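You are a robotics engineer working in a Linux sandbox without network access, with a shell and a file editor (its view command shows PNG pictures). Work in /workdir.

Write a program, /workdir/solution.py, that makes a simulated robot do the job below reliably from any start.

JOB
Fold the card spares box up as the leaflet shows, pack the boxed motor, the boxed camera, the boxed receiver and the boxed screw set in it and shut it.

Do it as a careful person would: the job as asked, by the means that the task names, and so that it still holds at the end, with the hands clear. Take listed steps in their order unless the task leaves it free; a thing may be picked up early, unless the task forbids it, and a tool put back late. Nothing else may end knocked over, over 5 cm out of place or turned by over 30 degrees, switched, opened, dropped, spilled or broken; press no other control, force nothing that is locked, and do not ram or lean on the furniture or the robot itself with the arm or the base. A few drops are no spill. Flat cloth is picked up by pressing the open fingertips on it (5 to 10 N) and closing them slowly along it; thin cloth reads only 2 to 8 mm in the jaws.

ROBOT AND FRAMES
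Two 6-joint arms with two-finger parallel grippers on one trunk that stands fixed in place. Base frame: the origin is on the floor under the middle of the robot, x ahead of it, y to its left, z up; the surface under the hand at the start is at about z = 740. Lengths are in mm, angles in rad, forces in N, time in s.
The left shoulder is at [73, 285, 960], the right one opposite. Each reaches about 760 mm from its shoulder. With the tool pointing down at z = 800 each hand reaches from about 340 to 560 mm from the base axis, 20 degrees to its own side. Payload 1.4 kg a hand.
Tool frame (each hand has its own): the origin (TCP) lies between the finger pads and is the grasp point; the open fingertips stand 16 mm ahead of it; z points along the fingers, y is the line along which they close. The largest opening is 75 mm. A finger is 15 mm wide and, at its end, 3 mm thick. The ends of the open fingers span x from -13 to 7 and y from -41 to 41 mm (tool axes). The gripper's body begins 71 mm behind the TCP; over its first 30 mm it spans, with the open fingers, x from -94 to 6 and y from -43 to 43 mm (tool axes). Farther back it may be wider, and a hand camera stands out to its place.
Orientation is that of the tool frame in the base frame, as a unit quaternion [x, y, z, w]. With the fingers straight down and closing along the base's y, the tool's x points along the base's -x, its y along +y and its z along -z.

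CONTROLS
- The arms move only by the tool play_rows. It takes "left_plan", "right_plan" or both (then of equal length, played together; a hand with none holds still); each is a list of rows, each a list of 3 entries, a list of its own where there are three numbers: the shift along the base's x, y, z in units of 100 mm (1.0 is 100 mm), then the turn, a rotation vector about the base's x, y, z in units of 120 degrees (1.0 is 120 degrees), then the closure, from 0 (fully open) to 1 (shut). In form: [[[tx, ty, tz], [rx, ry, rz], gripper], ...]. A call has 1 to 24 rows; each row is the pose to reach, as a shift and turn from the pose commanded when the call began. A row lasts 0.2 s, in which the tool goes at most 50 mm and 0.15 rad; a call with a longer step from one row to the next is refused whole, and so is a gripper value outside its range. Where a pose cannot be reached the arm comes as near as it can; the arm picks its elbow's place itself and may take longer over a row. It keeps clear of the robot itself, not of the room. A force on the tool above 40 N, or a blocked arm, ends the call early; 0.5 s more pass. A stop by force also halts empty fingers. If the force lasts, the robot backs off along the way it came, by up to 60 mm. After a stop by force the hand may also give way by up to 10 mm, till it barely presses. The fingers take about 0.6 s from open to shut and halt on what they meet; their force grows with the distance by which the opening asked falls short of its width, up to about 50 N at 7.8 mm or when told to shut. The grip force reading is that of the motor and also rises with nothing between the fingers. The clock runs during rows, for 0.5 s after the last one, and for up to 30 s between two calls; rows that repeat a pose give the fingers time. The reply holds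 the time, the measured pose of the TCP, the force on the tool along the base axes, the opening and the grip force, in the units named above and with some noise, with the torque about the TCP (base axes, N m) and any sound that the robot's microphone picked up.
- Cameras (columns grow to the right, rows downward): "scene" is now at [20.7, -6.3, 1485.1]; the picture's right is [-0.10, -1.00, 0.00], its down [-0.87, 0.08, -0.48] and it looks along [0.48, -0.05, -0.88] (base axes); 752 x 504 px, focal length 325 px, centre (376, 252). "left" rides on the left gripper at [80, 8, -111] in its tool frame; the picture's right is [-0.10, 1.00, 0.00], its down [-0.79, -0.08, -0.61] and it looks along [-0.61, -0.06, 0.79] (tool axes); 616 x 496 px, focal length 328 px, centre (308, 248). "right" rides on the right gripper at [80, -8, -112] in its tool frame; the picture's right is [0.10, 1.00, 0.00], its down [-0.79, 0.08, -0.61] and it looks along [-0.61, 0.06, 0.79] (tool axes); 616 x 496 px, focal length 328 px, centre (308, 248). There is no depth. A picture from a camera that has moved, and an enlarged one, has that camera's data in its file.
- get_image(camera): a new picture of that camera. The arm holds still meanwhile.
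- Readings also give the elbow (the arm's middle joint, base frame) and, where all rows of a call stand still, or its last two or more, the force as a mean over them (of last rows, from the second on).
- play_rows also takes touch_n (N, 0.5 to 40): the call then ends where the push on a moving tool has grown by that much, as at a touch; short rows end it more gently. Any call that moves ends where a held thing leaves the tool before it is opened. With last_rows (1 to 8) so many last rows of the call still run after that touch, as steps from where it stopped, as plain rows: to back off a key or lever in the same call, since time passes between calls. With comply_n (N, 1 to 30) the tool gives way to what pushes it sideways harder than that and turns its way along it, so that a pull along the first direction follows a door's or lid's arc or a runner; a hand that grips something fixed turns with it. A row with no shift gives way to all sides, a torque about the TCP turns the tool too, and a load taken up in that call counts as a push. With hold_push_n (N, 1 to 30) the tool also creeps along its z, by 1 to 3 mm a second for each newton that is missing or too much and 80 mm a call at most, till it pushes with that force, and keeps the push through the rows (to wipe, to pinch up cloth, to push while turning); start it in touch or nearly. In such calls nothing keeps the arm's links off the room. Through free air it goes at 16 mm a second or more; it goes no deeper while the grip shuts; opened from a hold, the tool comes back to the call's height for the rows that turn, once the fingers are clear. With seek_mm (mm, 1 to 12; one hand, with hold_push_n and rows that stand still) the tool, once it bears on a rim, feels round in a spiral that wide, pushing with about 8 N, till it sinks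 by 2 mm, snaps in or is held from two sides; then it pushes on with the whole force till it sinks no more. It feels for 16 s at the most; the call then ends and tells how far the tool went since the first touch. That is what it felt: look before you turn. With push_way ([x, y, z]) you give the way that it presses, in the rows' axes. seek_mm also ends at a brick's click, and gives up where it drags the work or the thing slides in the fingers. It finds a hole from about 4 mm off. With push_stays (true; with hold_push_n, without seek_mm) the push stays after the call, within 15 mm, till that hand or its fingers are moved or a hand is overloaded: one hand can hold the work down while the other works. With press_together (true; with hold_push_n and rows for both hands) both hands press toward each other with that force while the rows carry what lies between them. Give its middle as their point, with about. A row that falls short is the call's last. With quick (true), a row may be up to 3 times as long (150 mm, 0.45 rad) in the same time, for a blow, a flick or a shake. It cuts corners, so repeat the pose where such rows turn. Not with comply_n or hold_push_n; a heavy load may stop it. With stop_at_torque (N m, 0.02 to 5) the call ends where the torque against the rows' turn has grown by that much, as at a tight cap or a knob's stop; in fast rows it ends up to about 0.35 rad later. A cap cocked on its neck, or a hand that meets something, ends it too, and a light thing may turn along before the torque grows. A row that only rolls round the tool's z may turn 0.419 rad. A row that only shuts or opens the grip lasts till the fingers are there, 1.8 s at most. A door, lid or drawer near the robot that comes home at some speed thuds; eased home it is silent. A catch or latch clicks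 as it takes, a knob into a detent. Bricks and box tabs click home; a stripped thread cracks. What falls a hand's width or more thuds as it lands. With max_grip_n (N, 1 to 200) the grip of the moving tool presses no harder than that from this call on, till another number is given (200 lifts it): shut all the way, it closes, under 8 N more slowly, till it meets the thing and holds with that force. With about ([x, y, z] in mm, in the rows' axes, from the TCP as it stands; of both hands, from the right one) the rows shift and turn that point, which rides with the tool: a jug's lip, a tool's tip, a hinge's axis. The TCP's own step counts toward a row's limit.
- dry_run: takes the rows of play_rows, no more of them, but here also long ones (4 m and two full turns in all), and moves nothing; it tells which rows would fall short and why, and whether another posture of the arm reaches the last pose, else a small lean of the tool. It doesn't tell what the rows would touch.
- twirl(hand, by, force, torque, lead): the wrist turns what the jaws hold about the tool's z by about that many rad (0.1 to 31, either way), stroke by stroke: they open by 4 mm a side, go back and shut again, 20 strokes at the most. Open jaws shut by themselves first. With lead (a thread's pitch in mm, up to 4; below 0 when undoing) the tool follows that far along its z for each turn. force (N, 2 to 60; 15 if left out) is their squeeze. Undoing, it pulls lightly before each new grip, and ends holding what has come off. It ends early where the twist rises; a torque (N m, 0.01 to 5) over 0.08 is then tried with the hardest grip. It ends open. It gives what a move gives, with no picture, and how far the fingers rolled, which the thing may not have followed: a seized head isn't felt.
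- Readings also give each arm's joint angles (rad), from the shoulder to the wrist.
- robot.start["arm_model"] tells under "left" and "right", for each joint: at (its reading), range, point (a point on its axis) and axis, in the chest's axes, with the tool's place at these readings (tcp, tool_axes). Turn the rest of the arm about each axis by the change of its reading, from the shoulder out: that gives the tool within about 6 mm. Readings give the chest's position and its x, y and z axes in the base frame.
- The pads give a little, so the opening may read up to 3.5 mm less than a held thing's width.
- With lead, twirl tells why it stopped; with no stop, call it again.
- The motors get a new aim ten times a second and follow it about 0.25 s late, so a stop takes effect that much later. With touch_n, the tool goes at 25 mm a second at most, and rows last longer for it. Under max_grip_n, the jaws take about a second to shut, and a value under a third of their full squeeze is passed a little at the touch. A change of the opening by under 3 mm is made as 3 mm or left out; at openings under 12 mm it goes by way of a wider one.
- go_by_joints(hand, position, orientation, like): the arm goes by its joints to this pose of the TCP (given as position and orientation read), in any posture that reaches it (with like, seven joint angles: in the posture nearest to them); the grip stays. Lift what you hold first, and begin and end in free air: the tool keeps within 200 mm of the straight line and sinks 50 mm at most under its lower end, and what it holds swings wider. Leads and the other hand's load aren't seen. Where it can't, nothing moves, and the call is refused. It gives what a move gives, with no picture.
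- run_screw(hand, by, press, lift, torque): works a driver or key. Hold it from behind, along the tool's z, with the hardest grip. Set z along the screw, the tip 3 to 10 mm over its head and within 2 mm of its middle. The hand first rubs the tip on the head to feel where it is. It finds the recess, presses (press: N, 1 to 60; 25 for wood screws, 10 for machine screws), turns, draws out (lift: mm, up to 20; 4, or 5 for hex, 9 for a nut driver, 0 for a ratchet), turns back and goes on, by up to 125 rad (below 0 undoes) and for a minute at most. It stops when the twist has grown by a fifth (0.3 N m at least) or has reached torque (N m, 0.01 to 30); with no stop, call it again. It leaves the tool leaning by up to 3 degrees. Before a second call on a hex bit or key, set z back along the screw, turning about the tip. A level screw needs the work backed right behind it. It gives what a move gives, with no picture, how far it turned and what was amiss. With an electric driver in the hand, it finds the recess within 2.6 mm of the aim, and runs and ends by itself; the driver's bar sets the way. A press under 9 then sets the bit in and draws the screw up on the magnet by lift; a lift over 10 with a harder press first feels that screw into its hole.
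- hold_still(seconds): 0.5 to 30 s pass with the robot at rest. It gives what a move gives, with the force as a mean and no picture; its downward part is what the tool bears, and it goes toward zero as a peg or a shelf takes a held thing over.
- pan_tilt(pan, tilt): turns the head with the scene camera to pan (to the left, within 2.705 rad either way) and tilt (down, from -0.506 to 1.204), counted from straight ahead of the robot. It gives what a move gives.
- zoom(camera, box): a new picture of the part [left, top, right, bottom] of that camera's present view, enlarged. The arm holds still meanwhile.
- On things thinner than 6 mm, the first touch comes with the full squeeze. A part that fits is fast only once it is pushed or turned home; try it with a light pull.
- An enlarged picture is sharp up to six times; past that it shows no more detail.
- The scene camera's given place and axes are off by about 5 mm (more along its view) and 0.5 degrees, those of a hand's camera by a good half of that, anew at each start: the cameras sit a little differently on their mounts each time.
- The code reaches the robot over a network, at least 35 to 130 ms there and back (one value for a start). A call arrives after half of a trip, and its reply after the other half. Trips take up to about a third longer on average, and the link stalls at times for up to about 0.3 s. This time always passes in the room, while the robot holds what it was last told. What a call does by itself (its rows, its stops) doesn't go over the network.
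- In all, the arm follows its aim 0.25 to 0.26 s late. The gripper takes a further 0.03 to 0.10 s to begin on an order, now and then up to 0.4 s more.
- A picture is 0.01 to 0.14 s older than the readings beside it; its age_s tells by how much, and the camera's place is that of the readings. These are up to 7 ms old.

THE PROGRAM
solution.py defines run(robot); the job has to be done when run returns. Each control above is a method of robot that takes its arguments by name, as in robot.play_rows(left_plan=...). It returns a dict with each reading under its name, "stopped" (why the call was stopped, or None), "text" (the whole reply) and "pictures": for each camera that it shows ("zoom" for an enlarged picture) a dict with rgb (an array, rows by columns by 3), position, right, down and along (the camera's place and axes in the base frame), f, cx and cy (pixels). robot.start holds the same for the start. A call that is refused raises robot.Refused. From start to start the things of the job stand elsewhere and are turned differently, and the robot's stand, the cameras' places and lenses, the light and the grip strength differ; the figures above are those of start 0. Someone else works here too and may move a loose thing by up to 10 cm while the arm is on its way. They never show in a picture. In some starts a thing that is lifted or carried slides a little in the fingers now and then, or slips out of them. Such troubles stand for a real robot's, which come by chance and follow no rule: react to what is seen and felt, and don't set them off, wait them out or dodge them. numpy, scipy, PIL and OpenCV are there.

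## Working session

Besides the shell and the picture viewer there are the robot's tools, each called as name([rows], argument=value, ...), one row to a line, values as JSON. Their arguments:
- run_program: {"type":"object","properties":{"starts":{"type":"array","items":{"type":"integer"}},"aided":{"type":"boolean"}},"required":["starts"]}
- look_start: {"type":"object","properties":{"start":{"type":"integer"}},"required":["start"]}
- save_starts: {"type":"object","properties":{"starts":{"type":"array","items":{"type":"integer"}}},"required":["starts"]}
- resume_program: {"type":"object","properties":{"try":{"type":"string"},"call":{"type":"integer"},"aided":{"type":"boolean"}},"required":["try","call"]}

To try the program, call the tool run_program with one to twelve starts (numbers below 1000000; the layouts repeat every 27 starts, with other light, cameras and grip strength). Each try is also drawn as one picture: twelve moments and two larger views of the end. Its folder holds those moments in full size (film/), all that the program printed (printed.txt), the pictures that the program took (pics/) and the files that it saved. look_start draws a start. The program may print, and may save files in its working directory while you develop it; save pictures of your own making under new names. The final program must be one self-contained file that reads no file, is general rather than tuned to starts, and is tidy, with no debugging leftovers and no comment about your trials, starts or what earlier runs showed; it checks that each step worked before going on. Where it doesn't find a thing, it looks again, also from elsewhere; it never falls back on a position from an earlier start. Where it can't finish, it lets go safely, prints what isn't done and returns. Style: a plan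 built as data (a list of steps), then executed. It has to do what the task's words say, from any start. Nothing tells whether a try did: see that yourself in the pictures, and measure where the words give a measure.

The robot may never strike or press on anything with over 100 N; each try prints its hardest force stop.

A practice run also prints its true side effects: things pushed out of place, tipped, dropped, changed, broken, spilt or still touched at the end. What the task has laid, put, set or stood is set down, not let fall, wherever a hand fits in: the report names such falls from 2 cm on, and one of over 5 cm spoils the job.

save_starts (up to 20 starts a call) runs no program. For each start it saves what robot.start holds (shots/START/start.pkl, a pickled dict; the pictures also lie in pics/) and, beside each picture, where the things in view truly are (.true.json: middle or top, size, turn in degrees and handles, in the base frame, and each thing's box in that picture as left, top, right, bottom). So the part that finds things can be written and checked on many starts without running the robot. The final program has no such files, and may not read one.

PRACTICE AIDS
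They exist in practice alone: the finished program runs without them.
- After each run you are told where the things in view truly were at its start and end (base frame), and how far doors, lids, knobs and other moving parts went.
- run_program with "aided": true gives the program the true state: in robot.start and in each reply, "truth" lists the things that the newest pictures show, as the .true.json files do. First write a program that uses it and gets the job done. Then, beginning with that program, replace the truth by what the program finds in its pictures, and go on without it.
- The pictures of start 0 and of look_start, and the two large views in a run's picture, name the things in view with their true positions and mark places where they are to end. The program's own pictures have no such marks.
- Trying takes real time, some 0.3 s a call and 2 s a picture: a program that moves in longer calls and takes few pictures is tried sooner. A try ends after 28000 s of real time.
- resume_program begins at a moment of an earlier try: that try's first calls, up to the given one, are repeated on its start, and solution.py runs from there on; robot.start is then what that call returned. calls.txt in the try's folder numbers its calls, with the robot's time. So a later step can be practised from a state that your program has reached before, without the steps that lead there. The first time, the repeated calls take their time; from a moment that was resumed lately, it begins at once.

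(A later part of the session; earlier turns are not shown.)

```bash
cd /workdir; cat src/35_track.py src/37_parts.py src/45_work.py
```

```text
# ---------------------------------------------------------------- seeing the folded box

def card_mesh():
    """The panels' corners with their owners, and faces as (owner, corners, outward normal, is a cut edge)."""
    corners, owners, faces = [], [], []
    for owner, (panel, (_, _, _, outline)) in enumerate(PANELS.items()):
        count, ring, grown = len(outline), len(corners) + np.arange(len(outline)), np.array(outline, float)
        creases = [PANELS[flap][1:3] for flap in FLAPS if panel in (flap, PANELS[flap][0])]
        for pair in np.c_[np.arange(count), np.roll(np.arange(count), -1)]:
            ends = np.array(outline)[pair]
            normal = np.cross(unit(vec(*ends[1] - ends[0], 0)), Z)
            if all(np.abs((ends - middle) @ out).max() > 2 for middle, out in creases):
                faces.append((owner, np.r_[ring[pair], ring[pair[::-1]] + count], normal, True))
                grown[pair] -= 0.4 * normal[:2]
            else:
                grown[pair] += 1.0 * normal[:2]
        faces += [(owner, ring, -Z, False), (owner, ring + count, Z, False)]
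        corners += [(u, v, w) for w in (0, CARD) for u, v in grown]
        owners += [owner] * 2 * count
    return np.array(corners), np.array(owners), faces


CORNERS, CORNER_OWNER, FACES = card_mesh()
FACE_OWNER, FACE_CORNER, FACE_NORMAL, FACE_CUT = (
    np.array(column) for column in zip(*[(owner, ring[0], normal, cut) for owner, ring, normal, cut in FACES]))
FIRST_CORNER = np.searchsorted(CORNER_OWNER, np.arange(len(PANELS)))


def box_corners(box):
    """All corners where they are, and each panel's turn and shift."""
    R, p = (np.array(column) for column in zip(*map(box.placing, PANELS)))
    return np.einsum("nij,nj->ni", R[CORNER_OWNER], CORNERS) + p[CORNER_OWNER], R, p


def painting_order(eye, points, pixels, R, p):
    """Each panel's place in an order in which none is painted before one that it hides."""
    normals = R[:, :, 2] * np.sign(np.sum((eye - p) * R[:, :, 2], 1))[:, None]
    over = points @ normals.T - np.sum((p + HINGE_LEVEL * R[:, :, 2]) * normals, 1)
    low, high = np.minimum.reduceat(pixels, FIRST_CORNER), np.maximum.reduceat(pixels, FIRST_CORNER)
    overlap = np.all((low[:, None] < high[None]) & (low[None] < high[:, None]), 2)
    hides = overlap & (np.maximum.reduceat(over, FIRST_CORNER) > 3) & (np.minimum.reduceat(over, FIRST_CORNER).T < -3)
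    waiting, order = hides.sum(1), np.zeros(len(p), int)
    for place in range(len(p)):
        panel = waiting.argmin()
        order[panel], waiting[panel] = place, 99
        waiting -= hides[:, panel]
    return order


LOOKS = dict(table=(0, -0.55), cut=(-0.15, -1.0), up=(0.3, 0), inside=(0.27, -0.45), outside=(0.15, -0.6))
GAIN = vec(1.0, 0.3)
PLATE = np.array([(x, y, 893.0) for x in (0, 153) for y in (-420, 420)])
UNDER_LID = np.array([panel not in ("front wall", "wall top") for panel in PANELS])


class View:
    """A scene picture, laid out on the table's level, in two tones: how little it is like wood, and how bright."""

    def __init__(self, camera, points, margin, hidden):
        self.camera, self.eye, self.corner, self.levels = camera, camera.p, np.zeros(2), {}
        spots = self.spots(points)
        self.corner = np.floor(spots.min(0) - margin)
        self.size = (8 * np.ceil((np.ptp(spots, axis=0) + 2 * margin) / 8)).astype(int)
        level = np.log(camera.rgb.astype(np.float32) + 8)
        self.tones = self.flatten(np.dstack([level[..., 2] - level[..., 0], level[..., 2]]) * GAIN.astype(np.float32))
        self.free = self.flatten(np.pad(np.ones(np.subtract(level.shape[:2], 2), np.float32), 1))
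        for shape in hidden:
            cv2.fillConvexPoly(self.free, cv2.convexHull(self.pixels(shape)), 0.0, shift=4)

    def flatten(self, image):
        return self.camera.plan_view(image, self.corner, self.size, 1.0, TABLE)

    def spots(self, points):
        """Where the camera sees points against the table."""
        depth = np.maximum(self.eye[2] - points[:, 2:], 50.0)
        return self.eye[:2] + (points[:, :2] - self.eye[:2]) * (self.eye[2] - TABLE) / depth - self.corner

    def point(self, spot, level):
        return self.eye[:2] + (spot + self.corner - self.eye[:2]) * (self.eye[2] - level) / (self.eye[2] - TABLE)

    def pixels(self, points):
        return np.ascontiguousarray(np.round(16 * self.spots(points)[:, ::-1]), np.int32)

    def paint(self, box):
        points, R, p = box_corners(box)
        pixels = self.pixels(points)
        normals = np.einsum("nij,nj->ni", R[FACE_OWNER], FACE_NORMAL)
        facing = np.flatnonzero(np.sum((self.eye - points[FACE_CORNER]) * normals, 1) > 0)
        inner = np.sum((self.eye - p) * R[:, :, 2], 1, keepdims=True) > 0
        upright = np.where(inner, LOOKS["inside"], LOOKS["outside"])
        tones = upright + (LOOKS["up"] - upright) * np.maximum(np.where(inner, 1, -1) * R[:, 2:, 2], -0.2)
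        tones[:, 1] -= UNDER_LID * inner[:, 0] * np.interp(box.folds["back wall"] + box.folds["lid"], (85, 120), (0, 1.2))
        tones = ((np.where(FACE_CUT[:, None], LOOKS["cut"], tones[FACE_OWNER]) - LOOKS["table"]) * GAIN * 200 + 128).tolist()
        image = np.full((*self.size, 2), 128, np.uint8)
        order = painting_order(self.eye, points, pixels, R, p)
        for face in facing[np.argsort(order[FACE_OWNER[facing]], kind="stable")]:
            cv2.fillPoly(image, [pixels[FACES[face][1]]], tones[face], shift=4)
        return image

    @staticmethod
    def detail(image, scale):
        """What is left of an image between grains of this size and five times that."""
        while scale > 1:
            image, scale = cv2.resize(image, None, fx=0.5, fy=0.5, interpolation=cv2.INTER_LINEAR), scale // 2
        image = image.astype(np.float32)
        return image - cv2.GaussianBlur(image, (9, 9), 2.0)

    def seen(self, scale):
        if scale not in self.levels:
            free = cv2.erode(self.free[scale // 2::scale, scale // 2::scale], np.ones((5, 5)))
            self.levels[scale] = np.clip(200 * self.detail(self.tones, scale), -45, 45), np.dstack([free, free])
        return self.levels[scale]

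    def misfit(self, box, scale):
        seen, free = self.seen(scale)
        return ((self.detail(self.paint(box), scale) - seen) * free).ravel()


# Per number of a box: the step that moves an edge by about a millimetre, and how far it is usually off.
NUMBERS = ["x", "y", "heading", "pitch", *FLAPS]
STEP = vec(*({"x": 1, "y": 1, "heading": 0.3, "pitch": 0.5, "back wall": 0.5, "lid": 0.6, "front wall": 0.9}.get(name, 1.5)
             for name in NUMBERS))
DOUBT = vec(*({"x": 8, "y": 8, "heading": 3, "pitch": 3, "back wall": 3, "lid": 2, "wall top": 2, "inner wall": 2}.get(name, 5)
              for name in NUMBERS))
TRUST = 10.0
NOISE = {2: 1500.0, 4: 800.0, 8: 400.0}
FRONT = ("front wall", "wall top", "inner wall")
LOCKED = dict(zip(FRONT, (90, 80, 100)), **{hand + part: 90 for hand in HANDS for part in (" side", " front ear")})


class Fit:
    """The search for the box that, painted, looks most like a view."""

    def __init__(self, view, expected, fixed):
        self.view, self.mean, self.x = view, expected.numbers(), expected.numbers()
        self.free = np.array([name not in fixed for name in NUMBERS])

    def box(self):
        return Box.of(self.x)

    def cost(self, x, scale):
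        misfit = self.view.misfit(Box.of(x), scale)
        return misfit @ misfit / NOISE[scale] + TRUST * np.log1p(((x - self.mean) / DOUBT) ** 2).sum()

    def match(self):
        """How much of the painted box's edges is seen."""
        seen, free = self.view.seen(2)
        painted = self.view.detail(self.view.paint(self.box()), 2) * free
        return float(np.sum(painted * seen) / (np.sum(painted ** 2) + 1))

    def choose(self, candidates, scale):
        self.x = min([self.x, *candidates], key=lambda x: self.cost(x, scale))

    def shift(self, turns, reach, scale):
        """Try the box, turned by so many degrees, at all places within reach."""
        seen, free = self.view.seen(scale)
        count, candidates = reach // scale, []
        padded = np.pad(seen * free, ((count, count), (count, count), (0, 0)))
        for turn in turns:
            x = self.x + turn * np.eye(len(NUMBERS))[2]
            match = cv2.matchTemplate(padded, self.view.detail(self.view.paint(Box.of(x)), scale), cv2.TM_CCORR)
            x[:2] += (np.array(np.unravel_index(match.argmax(), match.shape)) - count) * scale
            candidates.append(x)
        self.choose(candidates, scale)

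    def swing(self, panels, angles, scale):
        """Try panels at these angles."""
        which = [NUMBERS.index(panel) for panel in panels]
        if self.free[which].all():
            candidates = np.tile(self.x, (len(angles), 1))
            candidates[:, which] = np.reshape(angles, (len(angles), -1))
            self.choose(candidates, scale)

    def refine(self, scale, rounds):
        probes = np.diag(STEP * scale * 0.4)[self.free]
        for _ in range(rounds):
            slopes = np.array([self.view.misfit(Box.of(self.x + d), scale) - self.view.misfit(Box.of(self.x - d), scale)
                               for d in probes]) / 2
            pull = TRUST * probes / (DOUBT ** 2 + (self.x - self.mean) ** 2)
            curvature = slopes @ slopes.T / NOISE[scale] + pull @ probes.T
            slope = slopes @ self.view.misfit(self.box(), scale) / NOISE[scale] + pull @ (self.x - self.mean)
            step = -np.linalg.solve(curvature, slope) @ probes
            self.choose([self.x + share * step for share in (0.5, 1, 2, 4)], scale)

    def solve(self):
        self.shift((-8, -4, 0, 4, 8), 32, 4)
        self.refine(4, 2)
        self.swing(("back wall", "lid"), [(back, lid) for back in range(0, 91, 9) for lid in range(0, back + 19, 13)], 8)
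        self.swing(FRONT, [(front, *curl) for front in range(0, 91, 9) for curl in ((1, 1), (45, 5), (25, 25), (54, 58))], 4)
        for panel in FLAPS:
            if panel not in FRONT:
                low, high = (-15, 125) if "ear" in panel else (-2, 100)
                self.swing([panel], np.arange(low, high, 4 * STEP[NUMBERS.index(panel)]), 4)
        self.refine(4, 2)
        self.refine(2, 3)
        return self


# ---------------------------------------------------------------- seeing the tray and the parts

# Part: its length, width and height, its colour, and where it goes in the box.
Kind = namedtuple("Kind", "size colour place")
PARTS = {
    "boxed receiver": Kind((54, 34, 20), "blue", (33, 38)),
    "boxed screw set": Kind((48, 34, 22), "green", (33, -36)),
    "boxed motor": Kind((44, 44, 30), "black", (-22, 38)),
    "boxed camera": Kind((52, 38, 28), "orange", (-22, -36)),
}
PART_LEVEL = TABLE + 3
BLOCK = np.array(list(np.ndindex(2, 2, 2))) - (0.5, 0.5, 0)
BLOCK_EDGES = np.array([(a, b) for a in range(8) for b in range(a) if np.abs(BLOCK[a] - BLOCK[b]).sum() == 1])


class Part(namedtuple("Part", "middle heading size")):
    """A boxed part as it lies: size is its extent along its heading, across that, and upward."""

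    def corners(self):
        return vec(*self.middle, PART_LEVEL) + (BLOCK * self.size) @ rz(self.heading).T

    def spots(self, along, across):
        """A grid of points about its middle, seen from above."""
        return self.middle + np.array([(u, v) for u in along for v in across]) @ rz(self.heading)[:2, :2].T

    def gap(self, spots):
        """How far the nearest of these points lies outside it."""
        return float(np.max(np.abs((spots - self.middle) @ rz(self.heading)[:2, :2]) - np.divide(self.size[:2], 2), 1).min())

    def turned(self, quarters):
        """The same part, with its heading counted from another side."""
        return Part(self.middle, self.heading + quarters * np.pi / 2, (self.size[quarters % 2], self.size[1 - quarters % 2], self.size[2]))


def ramp(values, low, high):
    return np.clip((values - low) / (high - low), 0, 1)


class Colours:
    """A view, sorted into white print and the colours under it."""

    def __init__(self, view):
        self.view = view
        level = view.flatten(np.log(cv2.GaussianBlur(view.camera.rgb.astype(np.float32), (0, 0), 0.6) + 8))
        bare = cv2.morphologyEx(level, cv2.MORPH_OPEN, cv2.getStructuringElement(cv2.MORPH_ELLIPSE, (11, 11)))
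        red, green, blue = np.moveaxis(bare, 2, 0)
        bright = np.percentile(red[view.free > 0.5], 90)
        self.dark = ramp(bright - bare.max(2), 0.3, 0.55) * ramp(-np.ptp(bare, axis=2), -0.42, -0.27)
        self.print = ramp((level - bare)[..., :2].min(2) + (level - bare)[..., 2], 0.5, 1.1) * view.free
        self.share = {"blue": ramp(blue - red, 0.25, 0.55), "green": ramp(green - np.maximum(red, blue), 0.08, 0.25),
                      "orange": ramp(red - green, 0.33, 0.5) * ramp(red - blue, 0.5, 0.8), "black": self.dark}
        self.slopes = np.stack(np.gradient(cv2.GaussianBlur(bare, (0, 0), 0.9), axis=(0, 1)), 2) * view.free[..., None, None]

    def pick(self, image, spots):
        rows, cols = np.moveaxis(np.clip(np.round(spots).astype(int), 0, self.view.size - 1), -1, 0)
        return image[rows, cols]

    def tray(self):
        """The dark square, or None."""
        scale, half, best = 2, 80, (0.0, None)
        dark = np.maximum.reduce(list(self.share.values()))
        seen = np.pad(cv2.resize((dark - 0.5) * self.view.free, None, fx=1 / scale, fy=1 / scale, interpolation=cv2.INTER_AREA), half)
        offsets = scale * (np.stack(np.mgrid[:2 * half + 1, :2 * half + 1], -1) - half)
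        for heading in rad(np.arange(-44, 45, 1.5)):
            out = np.abs(offsets @ rz(heading)[:2, :2]).max(2) - 1.01 * Tray.HALF
            template = -np.sign(out) * (np.abs(out) < 14) / np.sum(np.abs(out) < 14)
            _, score, _, (col, row) = cv2.minMaxLoc(cv2.matchTemplate(seen, template.astype(np.float32), cv2.TM_CCORR))
            if 2 * score > best[0]:
                best = 2 * score, Tray(self.view.point(scale * (vec(row, col) + 0.25), TABLE + 6), heading)
        return best[1] if best[0] > 0.45 else None

    def likeness(self, colour, part, shifts):
        """How well a part, shifted so, lies on edges and covers print on its colour."""
        corners = part.corners()
        spots = self.view.spots(corners)
        facing = ((self.view.eye - corners) @ rz(part.heading) * np.sign(BLOCK - (0, 0, 0.5))) > 0
        shown = BLOCK_EDGES[(facing[BLOCK_EDGES[:, 0]] & facing[BLOCK_EDGES[:, 1]]).any(1)]
        ways = spots[shown[:, 1]] - spots[shown[:, 0]]
        lengths = np.linalg.norm(ways, axis=1) + 1e-6
        along = spots[shown[:, 0], None] + np.linspace(0.1, 0.9, 9)[:, None] * ways[:, None]
        slopes = self.pick(self.slopes, along + shifts[:, None, None])
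        across = np.linalg.norm(np.einsum("senic,ei->senc", slopes, ways[:, ::-1] * (1, -1) / lengths[:, None]), axis=3)
        edges = np.mean(across / (across + 0.06), 2) @ lengths / lengths.sum()
        grid = (np.array(list(np.ndindex(7, 7))) + 0.5) / 7
        top = spots[1] + grid @ (spots[[5, 3]] - spots[1]) + shifts[:, None]
        share = self.pick(self.share[colour], top)
        lettered = np.mean(share * self.pick(cv2.blur(self.print, (7, 7)), top), 1)
        return edges + 0.4 * share.mean(1) + np.minimum(lettered, 0.3)

    def settle(self, colour, part, turns, reach, step):
        shifts = step * (np.array(list(np.ndindex(2 * reach + 1, 2 * reach + 1))) - reach)
        tried = [part._replace(heading=part.heading + rad(turn)) for turn in turns]
        scores = np.array([self.likeness(colour, turned, shifts) for turned in tried])
        turn, shift = np.unravel_index(scores.argmax(), scores.shape)
        return scores.max(), tried[turn]._replace(middle=part.middle + 0.97 * shifts[shift])

    def part(self, kind):
        """The best match for a part, lying on any of its faces, and its score."""
        share, (length, width, height), found = self.share[kind.colour] * self.view.free, kind.size, []
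        hint = cv2.GaussianBlur(share * (0.15 + self.print), (0, 0), 11) - cv2.GaussianBlur(share * (0.15 + self.print), (0, 0), 35)
        for _ in range(3):
            _, peak, _, (col, row) = cv2.minMaxLoc(hint)
            cv2.circle(hint, (col, row), 30, 0, -1)
            middle = self.view.point(vec(row, col), PART_LEVEL + height)
            for size, doubt in (((width, length, height), 0), ((height, length, width), 0.05), ((height, width, length), 0.08)):
                if peak > 0.02 or not found:
                    _, part = self.settle(kind.colour, Part(middle, 0.0, size), range(-90, 90, 6), 7, 2.0)
                    score, part = self.settle(kind.colour, part, range(-4, 5), 3, 0.7)
                    found.append((score - doubt, part))
        return max(found, key=lambda match: match[0])


# ---------------------------------------------------------------- keeping track

class Work:
    """What is known of the things of the job, and the looks that keep it up to date.

    box is what the last move should have left, seen what the last look found.
    """

    def __init__(self, robot):
        self.rig = Rig(robot)
        self.box = self.seen = self.tray = self.grasp = None
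        self.slip, self.parts, self.finished = np.zeros(3), {}, set()

    def place(self, name):
        return places(self.tray)[name]

    def view(self, points, margin):
        """These points and so much around them in a new scene picture, without what the robot hides."""
        camera = self.rig.overview([points + vec(x, y, 0) for x in (-margin, margin) for y in (-margin, margin)])
        return View(camera, points, margin, [PLATE, *(hull for arm in self.rig.arm.values() for hull in arm.hulls())])

    def hand_view(self, points, margin):
        return View(self.rig.look("right"), points, margin, self.rig.arm["right"].hulls()[:1])

    def look(self, held=False):
        """Find the box and its folds: where they are expected, else all around."""
        known = LOCKED if "click" in self.finished else {}
        fixed = list(known) + ([] if held else ["pitch"])
        guesses = [Box(box.middle, box.heading, {**box.folds, **known}, box.pitch * held) for box in (self.box, self.seen)]

        def near(guess):
            shapes = [box_corners(box.moved(guess.middle, guess.heading))[0] for box in guesses]
            return Fit(self.view(np.vstack(shapes), 40), guess, fixed).solve()

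        fit = near(guesses[0])
        for guess in guesses:
            if fit.match() < 0.5:
                rough = Fit(self.view(box_corners(guess)[0], 140), guess, fixed)
                rough.shift(range(-45, 46, 5), 136, 8)
                fit = max(fit, near(rough.box()), key=Fit.match)
        self.match = fit.match()
        if fit.match() < 0.25:
            raise Failed("the box is not to be seen")
        self.box = self.seen = fit.box()

    def sight(self, names, view=None):
        """Look for parts on and about the tray and in the box; tells whether the first of them was seen."""
        around = [self.tray.at(u, v, 0) for u in (-120, 120) for v in (-120, 120)]
        colours = Colours(view or self.view(np.array(around + [self.box.at(u, 70, 0) for u in (-40, 40)]), 60))
        found = []
        for name in names:
            score, part = colours.part(PARTS[name])
            expected = name in self.parts and norm(part.middle - self.parts[name].middle) < 12
            self.score = score
            if score > (0.85 if expected else 1.05):
                self.parts[name] = part
                found.append(name)
        return names[0] in found
```

```bash
cd /workdir; cat src/40_calib.py src/55_lid.py
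```

```text
# ---------------------------------------------------------------- finding the blank, calibrating the arms

# Wrist pitch, swing and roll (degrees) of the views from which a hand looks at the blank.
CALIBRATION_VIEWS = [(85, 0, 0), (75, 25, 60), (55, -15, 100), (95, -25, 45), (60, 0, 0), (95, 25, -45),
                     (55, 15, -100), (75, -25, -60), (90, 0, -90), (70, 20, 0), (90, 0, 90), (70, -20, 0)]
WORKPLACE = np.array([(x, y, TABLE) for x in (120, 820) for y in (-250, 500)])
TRAY_AREA = np.array([(x, y, TABLE) for x in (130, 620) for y in (-450, 150)])


def rest_pose(hand):
    return vec(300, 345 * SIDE[hand], 985), ry(rad(-12)) @ DOWN, 0.0


def park(rig, hands=HANDS):
    rig.travel({hand: rest_pose(hand) for hand in hands})


def blank_corners(middle, angle, margin=25):
    grown = OUTLINE + margin * np.sign(OUTLINE)
    return np.c_[grown, np.zeros(len(grown))] @ rz(angle).T + vec(*middle, TABLE)


def find_blank(rig):
    """The flat blank, or None; levels the scene camera on it."""
    middle, angle = search_blank(rig.overview(WORKPLACE))
    fitted, _, hits = fit_camera(rig.overview(blank_corners(middle, angle)), middle, angle)
    if hits < 250:
        return None
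    rig.scene = rig.scene.placed(fitted.p, fitted.R)
    return Box(middle, angle)


def viewpoint(arm, target, pitch, swing, roll):
    """A pose with these wrist angles from which the hand camera sees target, or None."""
    toward = unit((target - arm.base) * vec(1, 1, 0))
    R = rz(np.arctan2(toward[1], toward[0])) @ ry(rad(pitch)) @ rz(rad(swing)) @ rx(rad(roll)) @ TOOL_AT_ZERO
    sight = R @ arm.mount[1] @ unit([0, -0.22, 1])
    offset = R @ (arm.mount[0] - TCP_TO_TIP)
    if sight[2] > -0.35:
        return None
    tip = target - sight * (105 + offset[2]) / -sight[2] - offset
    for retreat in range(0, 200, 15):
        if slack(arm.joints(tip - retreat * toward, R)) > 0.15:
            return tip - retreat * toward, R, 0.0
    return None


def fit_arm(arm, views):
    """Adapt the arm's errors to views of (joint readings, camera pose, covariance); their misfits."""
    whiteners = []
    for q, p, _, covariance in views:
        _, _, points, axes = chain(arm.hand, q)
        play = np.c_[axes, np.cross(axes, p - points)].T * rad([0.1, 0.04, 0.05, 0.1, 0.1, 0.1])
        floor = np.diag(np.r_[rad([0.05] * 3), 0.2, 0.2, 0.2] ** 2)
        whiteners.append(np.linalg.inv(np.linalg.cholesky(covariance + play @ play.T + floor)))

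    def misfits(x):
        rows = []
        for (q, p, R, _), whitener in zip(views, whiteners):
            lens_p, lens_R = arm.lens(q, arm.ERROR_MEAN + x * arm.ERROR_SPREAD)
            rows.append(whitener @ np.r_[logm(lens_R @ R.T), lens_p - p])
        return np.array(rows)

    x = (arm.error - arm.ERROR_MEAN) / arm.ERROR_SPREAD
    x = least_squares(lambda x: np.r_[misfits(x).ravel(), x], x, loss="soft_l1", f_scale=2.0, max_nfev=15).x
    arm.error = arm.ERROR_MEAN + x * arm.ERROR_SPREAD
    return np.sqrt(np.mean(misfits(x) ** 2, 1))


def calibrate(rig, hand, blank):
    """Look at the flat blank from several sides to learn where the fingertips truly are."""
    arm, views, middle, angle = rig.arm[hand], [], blank.middle, blank.heading
    arm.error = arm.ERROR_MEAN.copy()
    for angles in CALIBRATION_VIEWS:
        pose = viewpoint(arm, blank.at(10, 0, 0), *angles)
        if pose is None:
            continue
        rig.travel({hand: pose})
        camera = rig.look(hand)
        if len(views) < 2:
            camera = search_camera(camera, arm.pose()[0], middle, angle)
        camera, covariance, hits = fit_camera(camera, middle, angle)
        if hits > 110 and np.sqrt(covariance.diagonal()[3:].max()) < 3:
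            views.append((arm.q, camera.p, camera.R, covariance))
            misfit = fit_arm(arm, views)
            if len(views) >= 8:
                break
    park(rig, [hand])
    if len(views) < 5 or np.median(misfit) > 2.5:
        raise Failed("the %s hand's camera could not be set against the blank" % hand)
    dbg(hand, "misfit", misfit)




def survey(work):
    """Find the blank and the tray, turning the head if need be, and set both hands against the blank."""
    rig = work.rig
    park(rig)
    for pan in (None, 0.2, -0.2):
        if pan:
            rig.turn_head(pan)
        blank = find_blank(rig)
        work.tray = blank and Colours(work.view(TRAY_AREA, 0)).tray()
        if work.tray:
            break
    else:
        raise Failed("the flat blank and the tray are not both to be seen")
    work.box = work.seen = blank
    for hand in HANDS:
        calibrate(rig, hand, blank)
        work.look()
        if norm(work.box.middle - blank.middle) > 6 or abs(work.box.heading - blank.heading) > rad(2):
            raise Failed("the blank did not stay where it was")
    work.finished.add("survey")


def firm_ear(work, hand):
    """Hook a back ear forward and squeeze it against its side, so that it stays clear of the back wall."""
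    rig, box, s = work.rig, work.box, SIDE[hand]
    spot = box.at(-35, -50 * s, CARD)
    holder = standing(rig.arm[OTHER[hand]], spot, box.R @ (-s * Y), 25)
    press_down(rig, {OTHER[hand]: contact(spot, holder, (0, 0, 0), 0.0)}, 17)
    lean = max(5.0, 1.25 * reaching_lean(rig.arm[hand], box.at(110, 96 * s, 0)))
    R = box.R @ ry(-rad(lean)) @ frame(-Z, -X)

    def jaws(u, opening):
        return box.at(u + 6 + 31 * np.tan(rad(lean)), 96.5 * s, 14), R, opening

    approach(rig, {hand: jaws(104, 58.0)})
    rig.move({hand: [jaws(42, 58.0)]}, 50, rest=1)
    rig.move({hand: [jaws(42, 13.0)]}, rest=5)
    work.see("ear")
    rig.move({hand: [jaws(42, 58.0), jaws(42, 58.0), jaws(85, 58.0)]}, 60)
    let_up(rig, HANDS, 60)
    work.box = box.folded(hand + " back ear", 88)


def handle(work, box, push=0.0):
    """The right hand's pose on the front wall.

    work.grasp is its place along the wall, its lean and its height; work.slip how far it was seen to be off that.
    """
    along, lean, height = work.grasp
    box = box.moved(box.middle + box.R[:2, :2] @ work.slip[:2], box.heading + work.slip[2])
    return box.at(-73, along, height), box.placing("base")[0] @ rx(rad(lean)) @ frame(-Z, -Y), 0.0, -push * Z


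def take_box(work, grasp):
    rig, work.grasp, work.slip = work.rig, grasp, np.zeros(3)
    pose = (*handle(work, work.box)[:2], 40.0)
    approach(rig, {"right": drawn_back(pose, 50)})
    rig.move({"right": [pose]}, 50)
    rig.move({"right": [(*pose[:2], 0.0)]}, rest=4)
    check_grip(rig, "right", "front wall", 5.0, 13.0)


def carry_box(work, place, pitch=0.0):
    path = way_to(work.box, *work.place(place))
    work.box = path[-1].pitched(pitch)
    work.rig.move({"right": [lifted(handle(work, box.pitched(2)), 3) for box in path] + [handle(work, work.box, 4)]}, 50, rest=2)


def leave_box(work, place=None):
    park(work.rig, ["left"])
    if place:
        carry_box(work, place)
    let_go(work, "right", 40.0, 30)


def bring_box(work, grasp, place, pitch=0.0):
    """Take the box by its front wall, carry it to a place and see that it has got there."""
    work.grasp, work.slip = grasp, np.zeros(3)
    if slack(work.rig.arm["right"].joints(*handle(work, work.box)[:2])) < 0.05:
        take_box(work, (-12, 30, 17))
        leave_box(work, "middle")
        work.look()
    take_box(work, grasp)
    for _ in range(2):
        carry_box(work, place, pitch)
        meant = work.box
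        work.look(held=True)
        work.slip += vec(*(meant.middle - work.box.middle) @ work.box.R[:2, :2], meant.heading - work.box.heading)
        if nearness(work.box, *work.place(place)) >= 0:
            break


def take_flap(work, panel, grip, slope, width=38.0):
    """Pinch a flap with the left hand; the closing jaws bend it up to slope."""
    rig, box = work.rig, work.box
    along, radius, skew, side = grip
    start, depth = box.folds[panel], width - radius
    _, out, _, normal = box.folded(panel, slope).crease(panel)
    R = box.folded(panel, slope).pinch(panel, *grip)[1]

    def jaws(angle, opening=None, back=0.0):
        edge = box.folded(panel, angle).pinch(panel, along, width + back, skew, side)[0]
        opening = depth * np.tan(rad(slope - angle)) + CARD if opening is None else opening
        return edge - depth * out + (opening - CARD) / 2 * normal, R, opening

    approach(rig, {"left": jaws(start, 46.0, 32)}, max(SAFE_HEIGHT, jaws(start)[0][2] + 25))
    rig.move({"left": [jaws(start, 46.0, 2)]}, 40, rest=1)
    work.see("under " + panel)
    midway = jaws((start + slope) / 2)
    rig.move({"left": [(*midway[:2], 34.0)]}, 30, rest=1)
    rig.move({"left": [(*midway[:2], 0.0)]}, rest=5)
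    check_grip(rig, "left", panel)
    work.box = box.folded(panel, slope)


def bend(work, panel, grip, *stages):
    """Lead the pinched flap through stages of (its own angle, the back wall's, the lid's); the right hand lays the box flat."""
    box = work.box
    knots = np.array([(box.folds[panel], box.folds["back wall"], box.folds["lid"], box.pitch), *[(*s, 0) for s in stages]], float)
    steps = np.concatenate([np.linspace(a, b, 2 + int(np.abs(b - a).max() / 8)) for a, b in zip(knots, knots[1:])])
    boxes = [box.folded(panel, a).folded("back wall", b).folded("lid", c).pitched(d) for a, b, c, d in steps]
    work.rig.move({"left": [(*b.pinch(panel, *grip), 0.0, b.crease("lid")[1] - 2 * Z * (b.folds["back wall"] < 6)) for b in boxes],
                   "right": [handle(work, b, 5) for b in boxes]}, 70, rest=2)
    work.box = boxes[-1]


def raise_lid(work, place, pitch, edge, then=None):
    """With the box tipped, put a finger under the lid's left edge; level the box and push back wall and lid upright."""
    bring_box(work, (-42, 41, 17), place, max(0.0, pitch - work.box.folds["back wall"] / 3))
    rig, box = work.rig, work.box

    def pin(there, force, gap=0.0):
        slope = rad(there.pitch + there.folds["back wall"] + there.folds["lid"])
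        R = box.R @ rz(rad(14)) @ rx(-rad(48)) @ frame(-Z, -Y)
        normal = there.crease("lid")[3]
        spot = (FINGER_EDGE, 6.5 * min(1, 2 * slope) * np.sign(R[:, 1] @ -box.R[:, 0]), -30)
        return contact(there.at(190, edge, -gap, "lid"), R, spot, 0.0, force * normal)

    def state(pitch, back, lid):
        return box.pitched(pitch).folded("back wall", back).folded("lid", lid)

    under = pin(box, 0, 14)
    approach(rig, {"left": (under[0] + 37 * box.R[:, 1], *under[1:3])}, under[0][2] + 60)
    rig.move({"left": [under]}, 40)
    work.see("under")
    back, lid = box.folds["back wall"], box.folds["lid"]
    stages = [(box, 0.3), (state(box.pitch / 2, back / 2 + 14, lid + 2), 2.9), (state(0, max(32, back + box.pitch), lid + 3), 2.6)]
    rig.move({"left": [pin(*stage) for stage in stages], "right": [handle(work, b, 5) for b, _ in stages]}, 30)
    work.see("32")
    rig.move({"left": [pin(state(0, back, lid + 3), 2.3) for back in (45, 60, 75, 90)] + [pin(state(0, 90, 22), 3.5)]}, 60, rest=2)
    work.see("upright")
    rig.wait(5)
    rig.move({"left": [pin(state(0, back, 10), force) for back, force in ((80, 1), (65, 0.5), (48, 0), (35, 0))]}, 60)
    pose = rig.goal("left")
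    rig.move({"left": [(pose[0] + 37 * box.R[:, 1], *pose[1:3])]}, 80)
    work.box = state(0, 43, lid + 1)
    leave_box(work, then)


def fold_flap(work, panel, grasp, grip, slope, end, times, stays, then=None):
    folds = work.box.folds
    bring_box(work, grasp, panel, 0.46 * max(0.0, 14 - folds["back wall"] - 0.6 * folds["lid"]))
    take_flap(work, panel, grip, slope)
    work.see("taken")
    bend(work, panel, grip, (80, 3, 1))
    for _ in range(times):
        bend(work, panel, grip, (100, 2, 0), (end, 2, 0))
        if times > 1:
            work.rig.wait(10)
    work.see("far")
    bend(work, panel, grip, (100, 3, 1), (stays, 8, 3))
    let_go(work, "left", 36.0, 24)
    leave_box(work, then)


def touching(box, panel, u, v, R, gap=0.0):
    """Where the shut fingertips are over (u, v) of a panel's outer face when some part of the fingers touches it."""
    turn, _ = box.placing(panel)
    hull = np.array([(x, y * (3 + 0.12 * z + 0.0016 * z * z), -z) for z in range(0, 60, 3) for x in (6, -6 - 0.93 * z)
                     for y in (-1, 1)], float) @ R.T @ turn
    outline = np.array(PANELS[panel][3], np.float32)
    over = [cv2.pointPolygonTest(outline, (u + du, v + dv), False) >= 0 for du, dv, _ in hull]
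    return box.at(u, v, -hull[over, 2].max() - gap, panel)


def lid_at(box, lid, tuck=None):
    return box.folded("back wall", 90).folded("lid", lid).folded("tuck", box.folds["tuck"] if tuck is None else tuck)


def lean_lid(work):
    """Hold the box by its front wall and push the back wall upright and the lid a third of the way over."""
    bring_box(work, (-60, 56, 37), "shutting")
    rig, box = work.rig, work.box

    def pin(back, lid, force=0.0, down=0.0, gap=0.0):
        there, total = box.folded("back wall", back).folded("lid", lid), back + lid
        R = box.R @ rz(rad(np.interp(total, (80, 112), (14, 0)))) @ rx(-rad(np.interp(total, (95, 148), (48, 33)))) @ frame(-Z, -Y)
        _, out, _, normal = there.crease("lid")
        return touching(there, "lid", 248, np.interp(total, (70, 105), (68, 45)), R, gap), R, 0.0, force * normal - down * out

    back, lid = box.folds["back wall"], box.folds["lid"]
    behind = pin(back, lid, gap=12)
    approach(rig, {"left": (behind[0] + 50 * box.R[:, 1], *behind[1:3])}, behind[0][2] + 50)
    rig.move({"left": [behind]}, 50)
    rig.move({"left": [pin(back, lid, 0.2), pin(60, lid + 2, 0.7), pin(75, lid + 4, 1.2), pin(90, lid + 5, 1.7), pin(90, 20, 2.3, 0.5),
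                       pin(90, 30, 2.1, 1.2)]}, 60, rest=1)
    work.see("120")
    let_go(work, "right", 24.0, 45)
    work.box = lid_at(box, 28)


def on_lid(box, lid, down, forward=0.0, gap=-3.0):
    """The left hand's open fingertips on the lid, one at its crease: the hand's slope sets the lid's."""
    there = lid_at(box, lid)
    R = there.placing("lid")[0] @ ry(np.pi) @ rx(-rad(30)) @ frame(-Z, Y)
    return contact(there.at(170.5, 4, -gap, "lid"), R, (FINGER_EDGE, 0, 0), FULL_OPENING, box.R @ vec(-forward, 0, -down))


def lower_lid(work):
    """The right hand draws the lid down with a fingertip on either side of its edge; then the left one holds it there."""
    rig, box = work.rig, work.box
    start = box.folds["back wall"] + box.folds["lid"] - 90

    def astride(lid, force=0.0, gap=0.0):
        there = lid_at(box, lid)
        turn = box.R @ ry(-rad(np.interp(lid, (28, 66), (-2, 9))))
        point = there.at(np.interp(lid, (28, 55), (276, 270)), -34, 0, "tuck") + 11 * turn[:, 0] + gap * Z
        return contact(point, turn @ rx(rad(44)) @ frame(-Z, -Y), (FINGER_EDGE, 0, 0), 22.0, force * there.crease("tuck")[3])

    approach(rig, {"right": astride(start, 0, 22)[:3]}, astride(start, 0, 26)[0][2])
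    work.see("above")
    rig.move({"right": [astride(start), astride(start + 5, 1.5)]}, 30, rest=1)
    work.see("astride")
    rig.move({"left": [lifted(drawn_back(rig.goal("left"), 25), 15)]}, 60)
    rig.move({"right": [astride(lid, 1.5) for lid in np.linspace(start + 5, 64, 5)]}, 40)
    work.see("alone")
    rig.travel({"left": lifted(on_lid(box, 85, 0), 85)})
    rig.move({"left": [on_lid(box, 68, 0, 0, 18)]}, 80)
    rig.move({"left": [on_lid(box, 68, force) for force in (0, 0, 1, 2.5, 4, 5, 6)]}, 30, rest=1)
    work.see("backed")
    rig.move({"right": [astride(64, 0, 16)]}, 40)
    work.box = lid_at(box, 69)
    work.see("held")


def tuck_in(work):
    """Sweep the tuck in with the flat of a finger, and shut the lid past it."""
    rig, box = work.rig, work.box

    def paddle(u, w, lean, push):
        R = box.R @ ry(-rad(lean)) @ rx(rad(38)) @ frame(-Z, -Y)
        return box.at(u, 8, w), R, 0.0, box.R @ vec(push, 0, 0.35 * push)

    def reached():
        return box.R.T @ (rig.arm["right"].pose()[0] - box.at(0, 0, 0))

    height = 64.0
    rig.move({"right": [paddle(-100, 104, 0, 0), paddle(-106, 84, -4, 0), paddle(-104, height, -6, 0)]}, 50, rest=1)
    work.see("before")
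    for _ in range(3):
        for u, lean, push in [(-92, -6, 0.5), (-84, -3, 2.5), (-79, 1, 3.5), (-73, 6, 4.5), (-62, 16, 6.5)]:
            height += np.clip(0.7 * (63 - reached()[2]), -2, 5)
            rig.move({"left": [on_lid(box, 68, 6 + 0.4 * push, 0.9 * push)], "right": [paddle(u, height, lean, push)]}, 20, rest=1)
            work.see("sweep")
        if reached()[0] > -71:
            break
        rig.move({"left": [on_lid(box, 67, 6)], "right": [paddle(-96, height, -6, 0)]}, 30, rest=1)
    else:
        raise Failed("the tuck did not go in behind the front wall")
    rig.move({"left": [on_lid(box, 76, 13, 6), on_lid(box, 83, 16, 5)],
              "right": [paddle(-65, height / 2 + 29, 18, 6), paddle(-70, 58, 20, 5)]}, 15, rest=2)
    work.see("in")
    free = paddle(-82, 64, 20, 0)
    rig.move({"left": [on_lid(box, 83, 16, 1), on_lid(box, 83, 16)], "right": [free, drawn_back(free, 30)]}, 30)
    work.see("off")
    rig.move({"left": [on_lid(box, 89, 16)]}, 15, rest=2)
    work.see("home")
    rig.wait(15)
    let_up(rig, HANDS, 80)
    work.box = lid_at(box, 92, 85)


def press_home(work):
    """Press on the front wall over both tabs, which seats them fully."""
    rig, box = work.rig, work.box
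    press_down(rig, {hand: (box.at(-73, 62 * s, 49), box.R @ rx(-s * rad(29)) @ frame(-Z, s * Y), 6.0) for hand, s in SIDE.items()}, 20)
    rig.wait(3)
    work.see("pressed")
    let_up(rig, HANDS, 60)


def shut_lid(work):
    lean_lid(work)
    work.look(held=True)
    work.mark("leant")
    lower_lid(work)
    work.mark("low")
    tuck_in(work)
```

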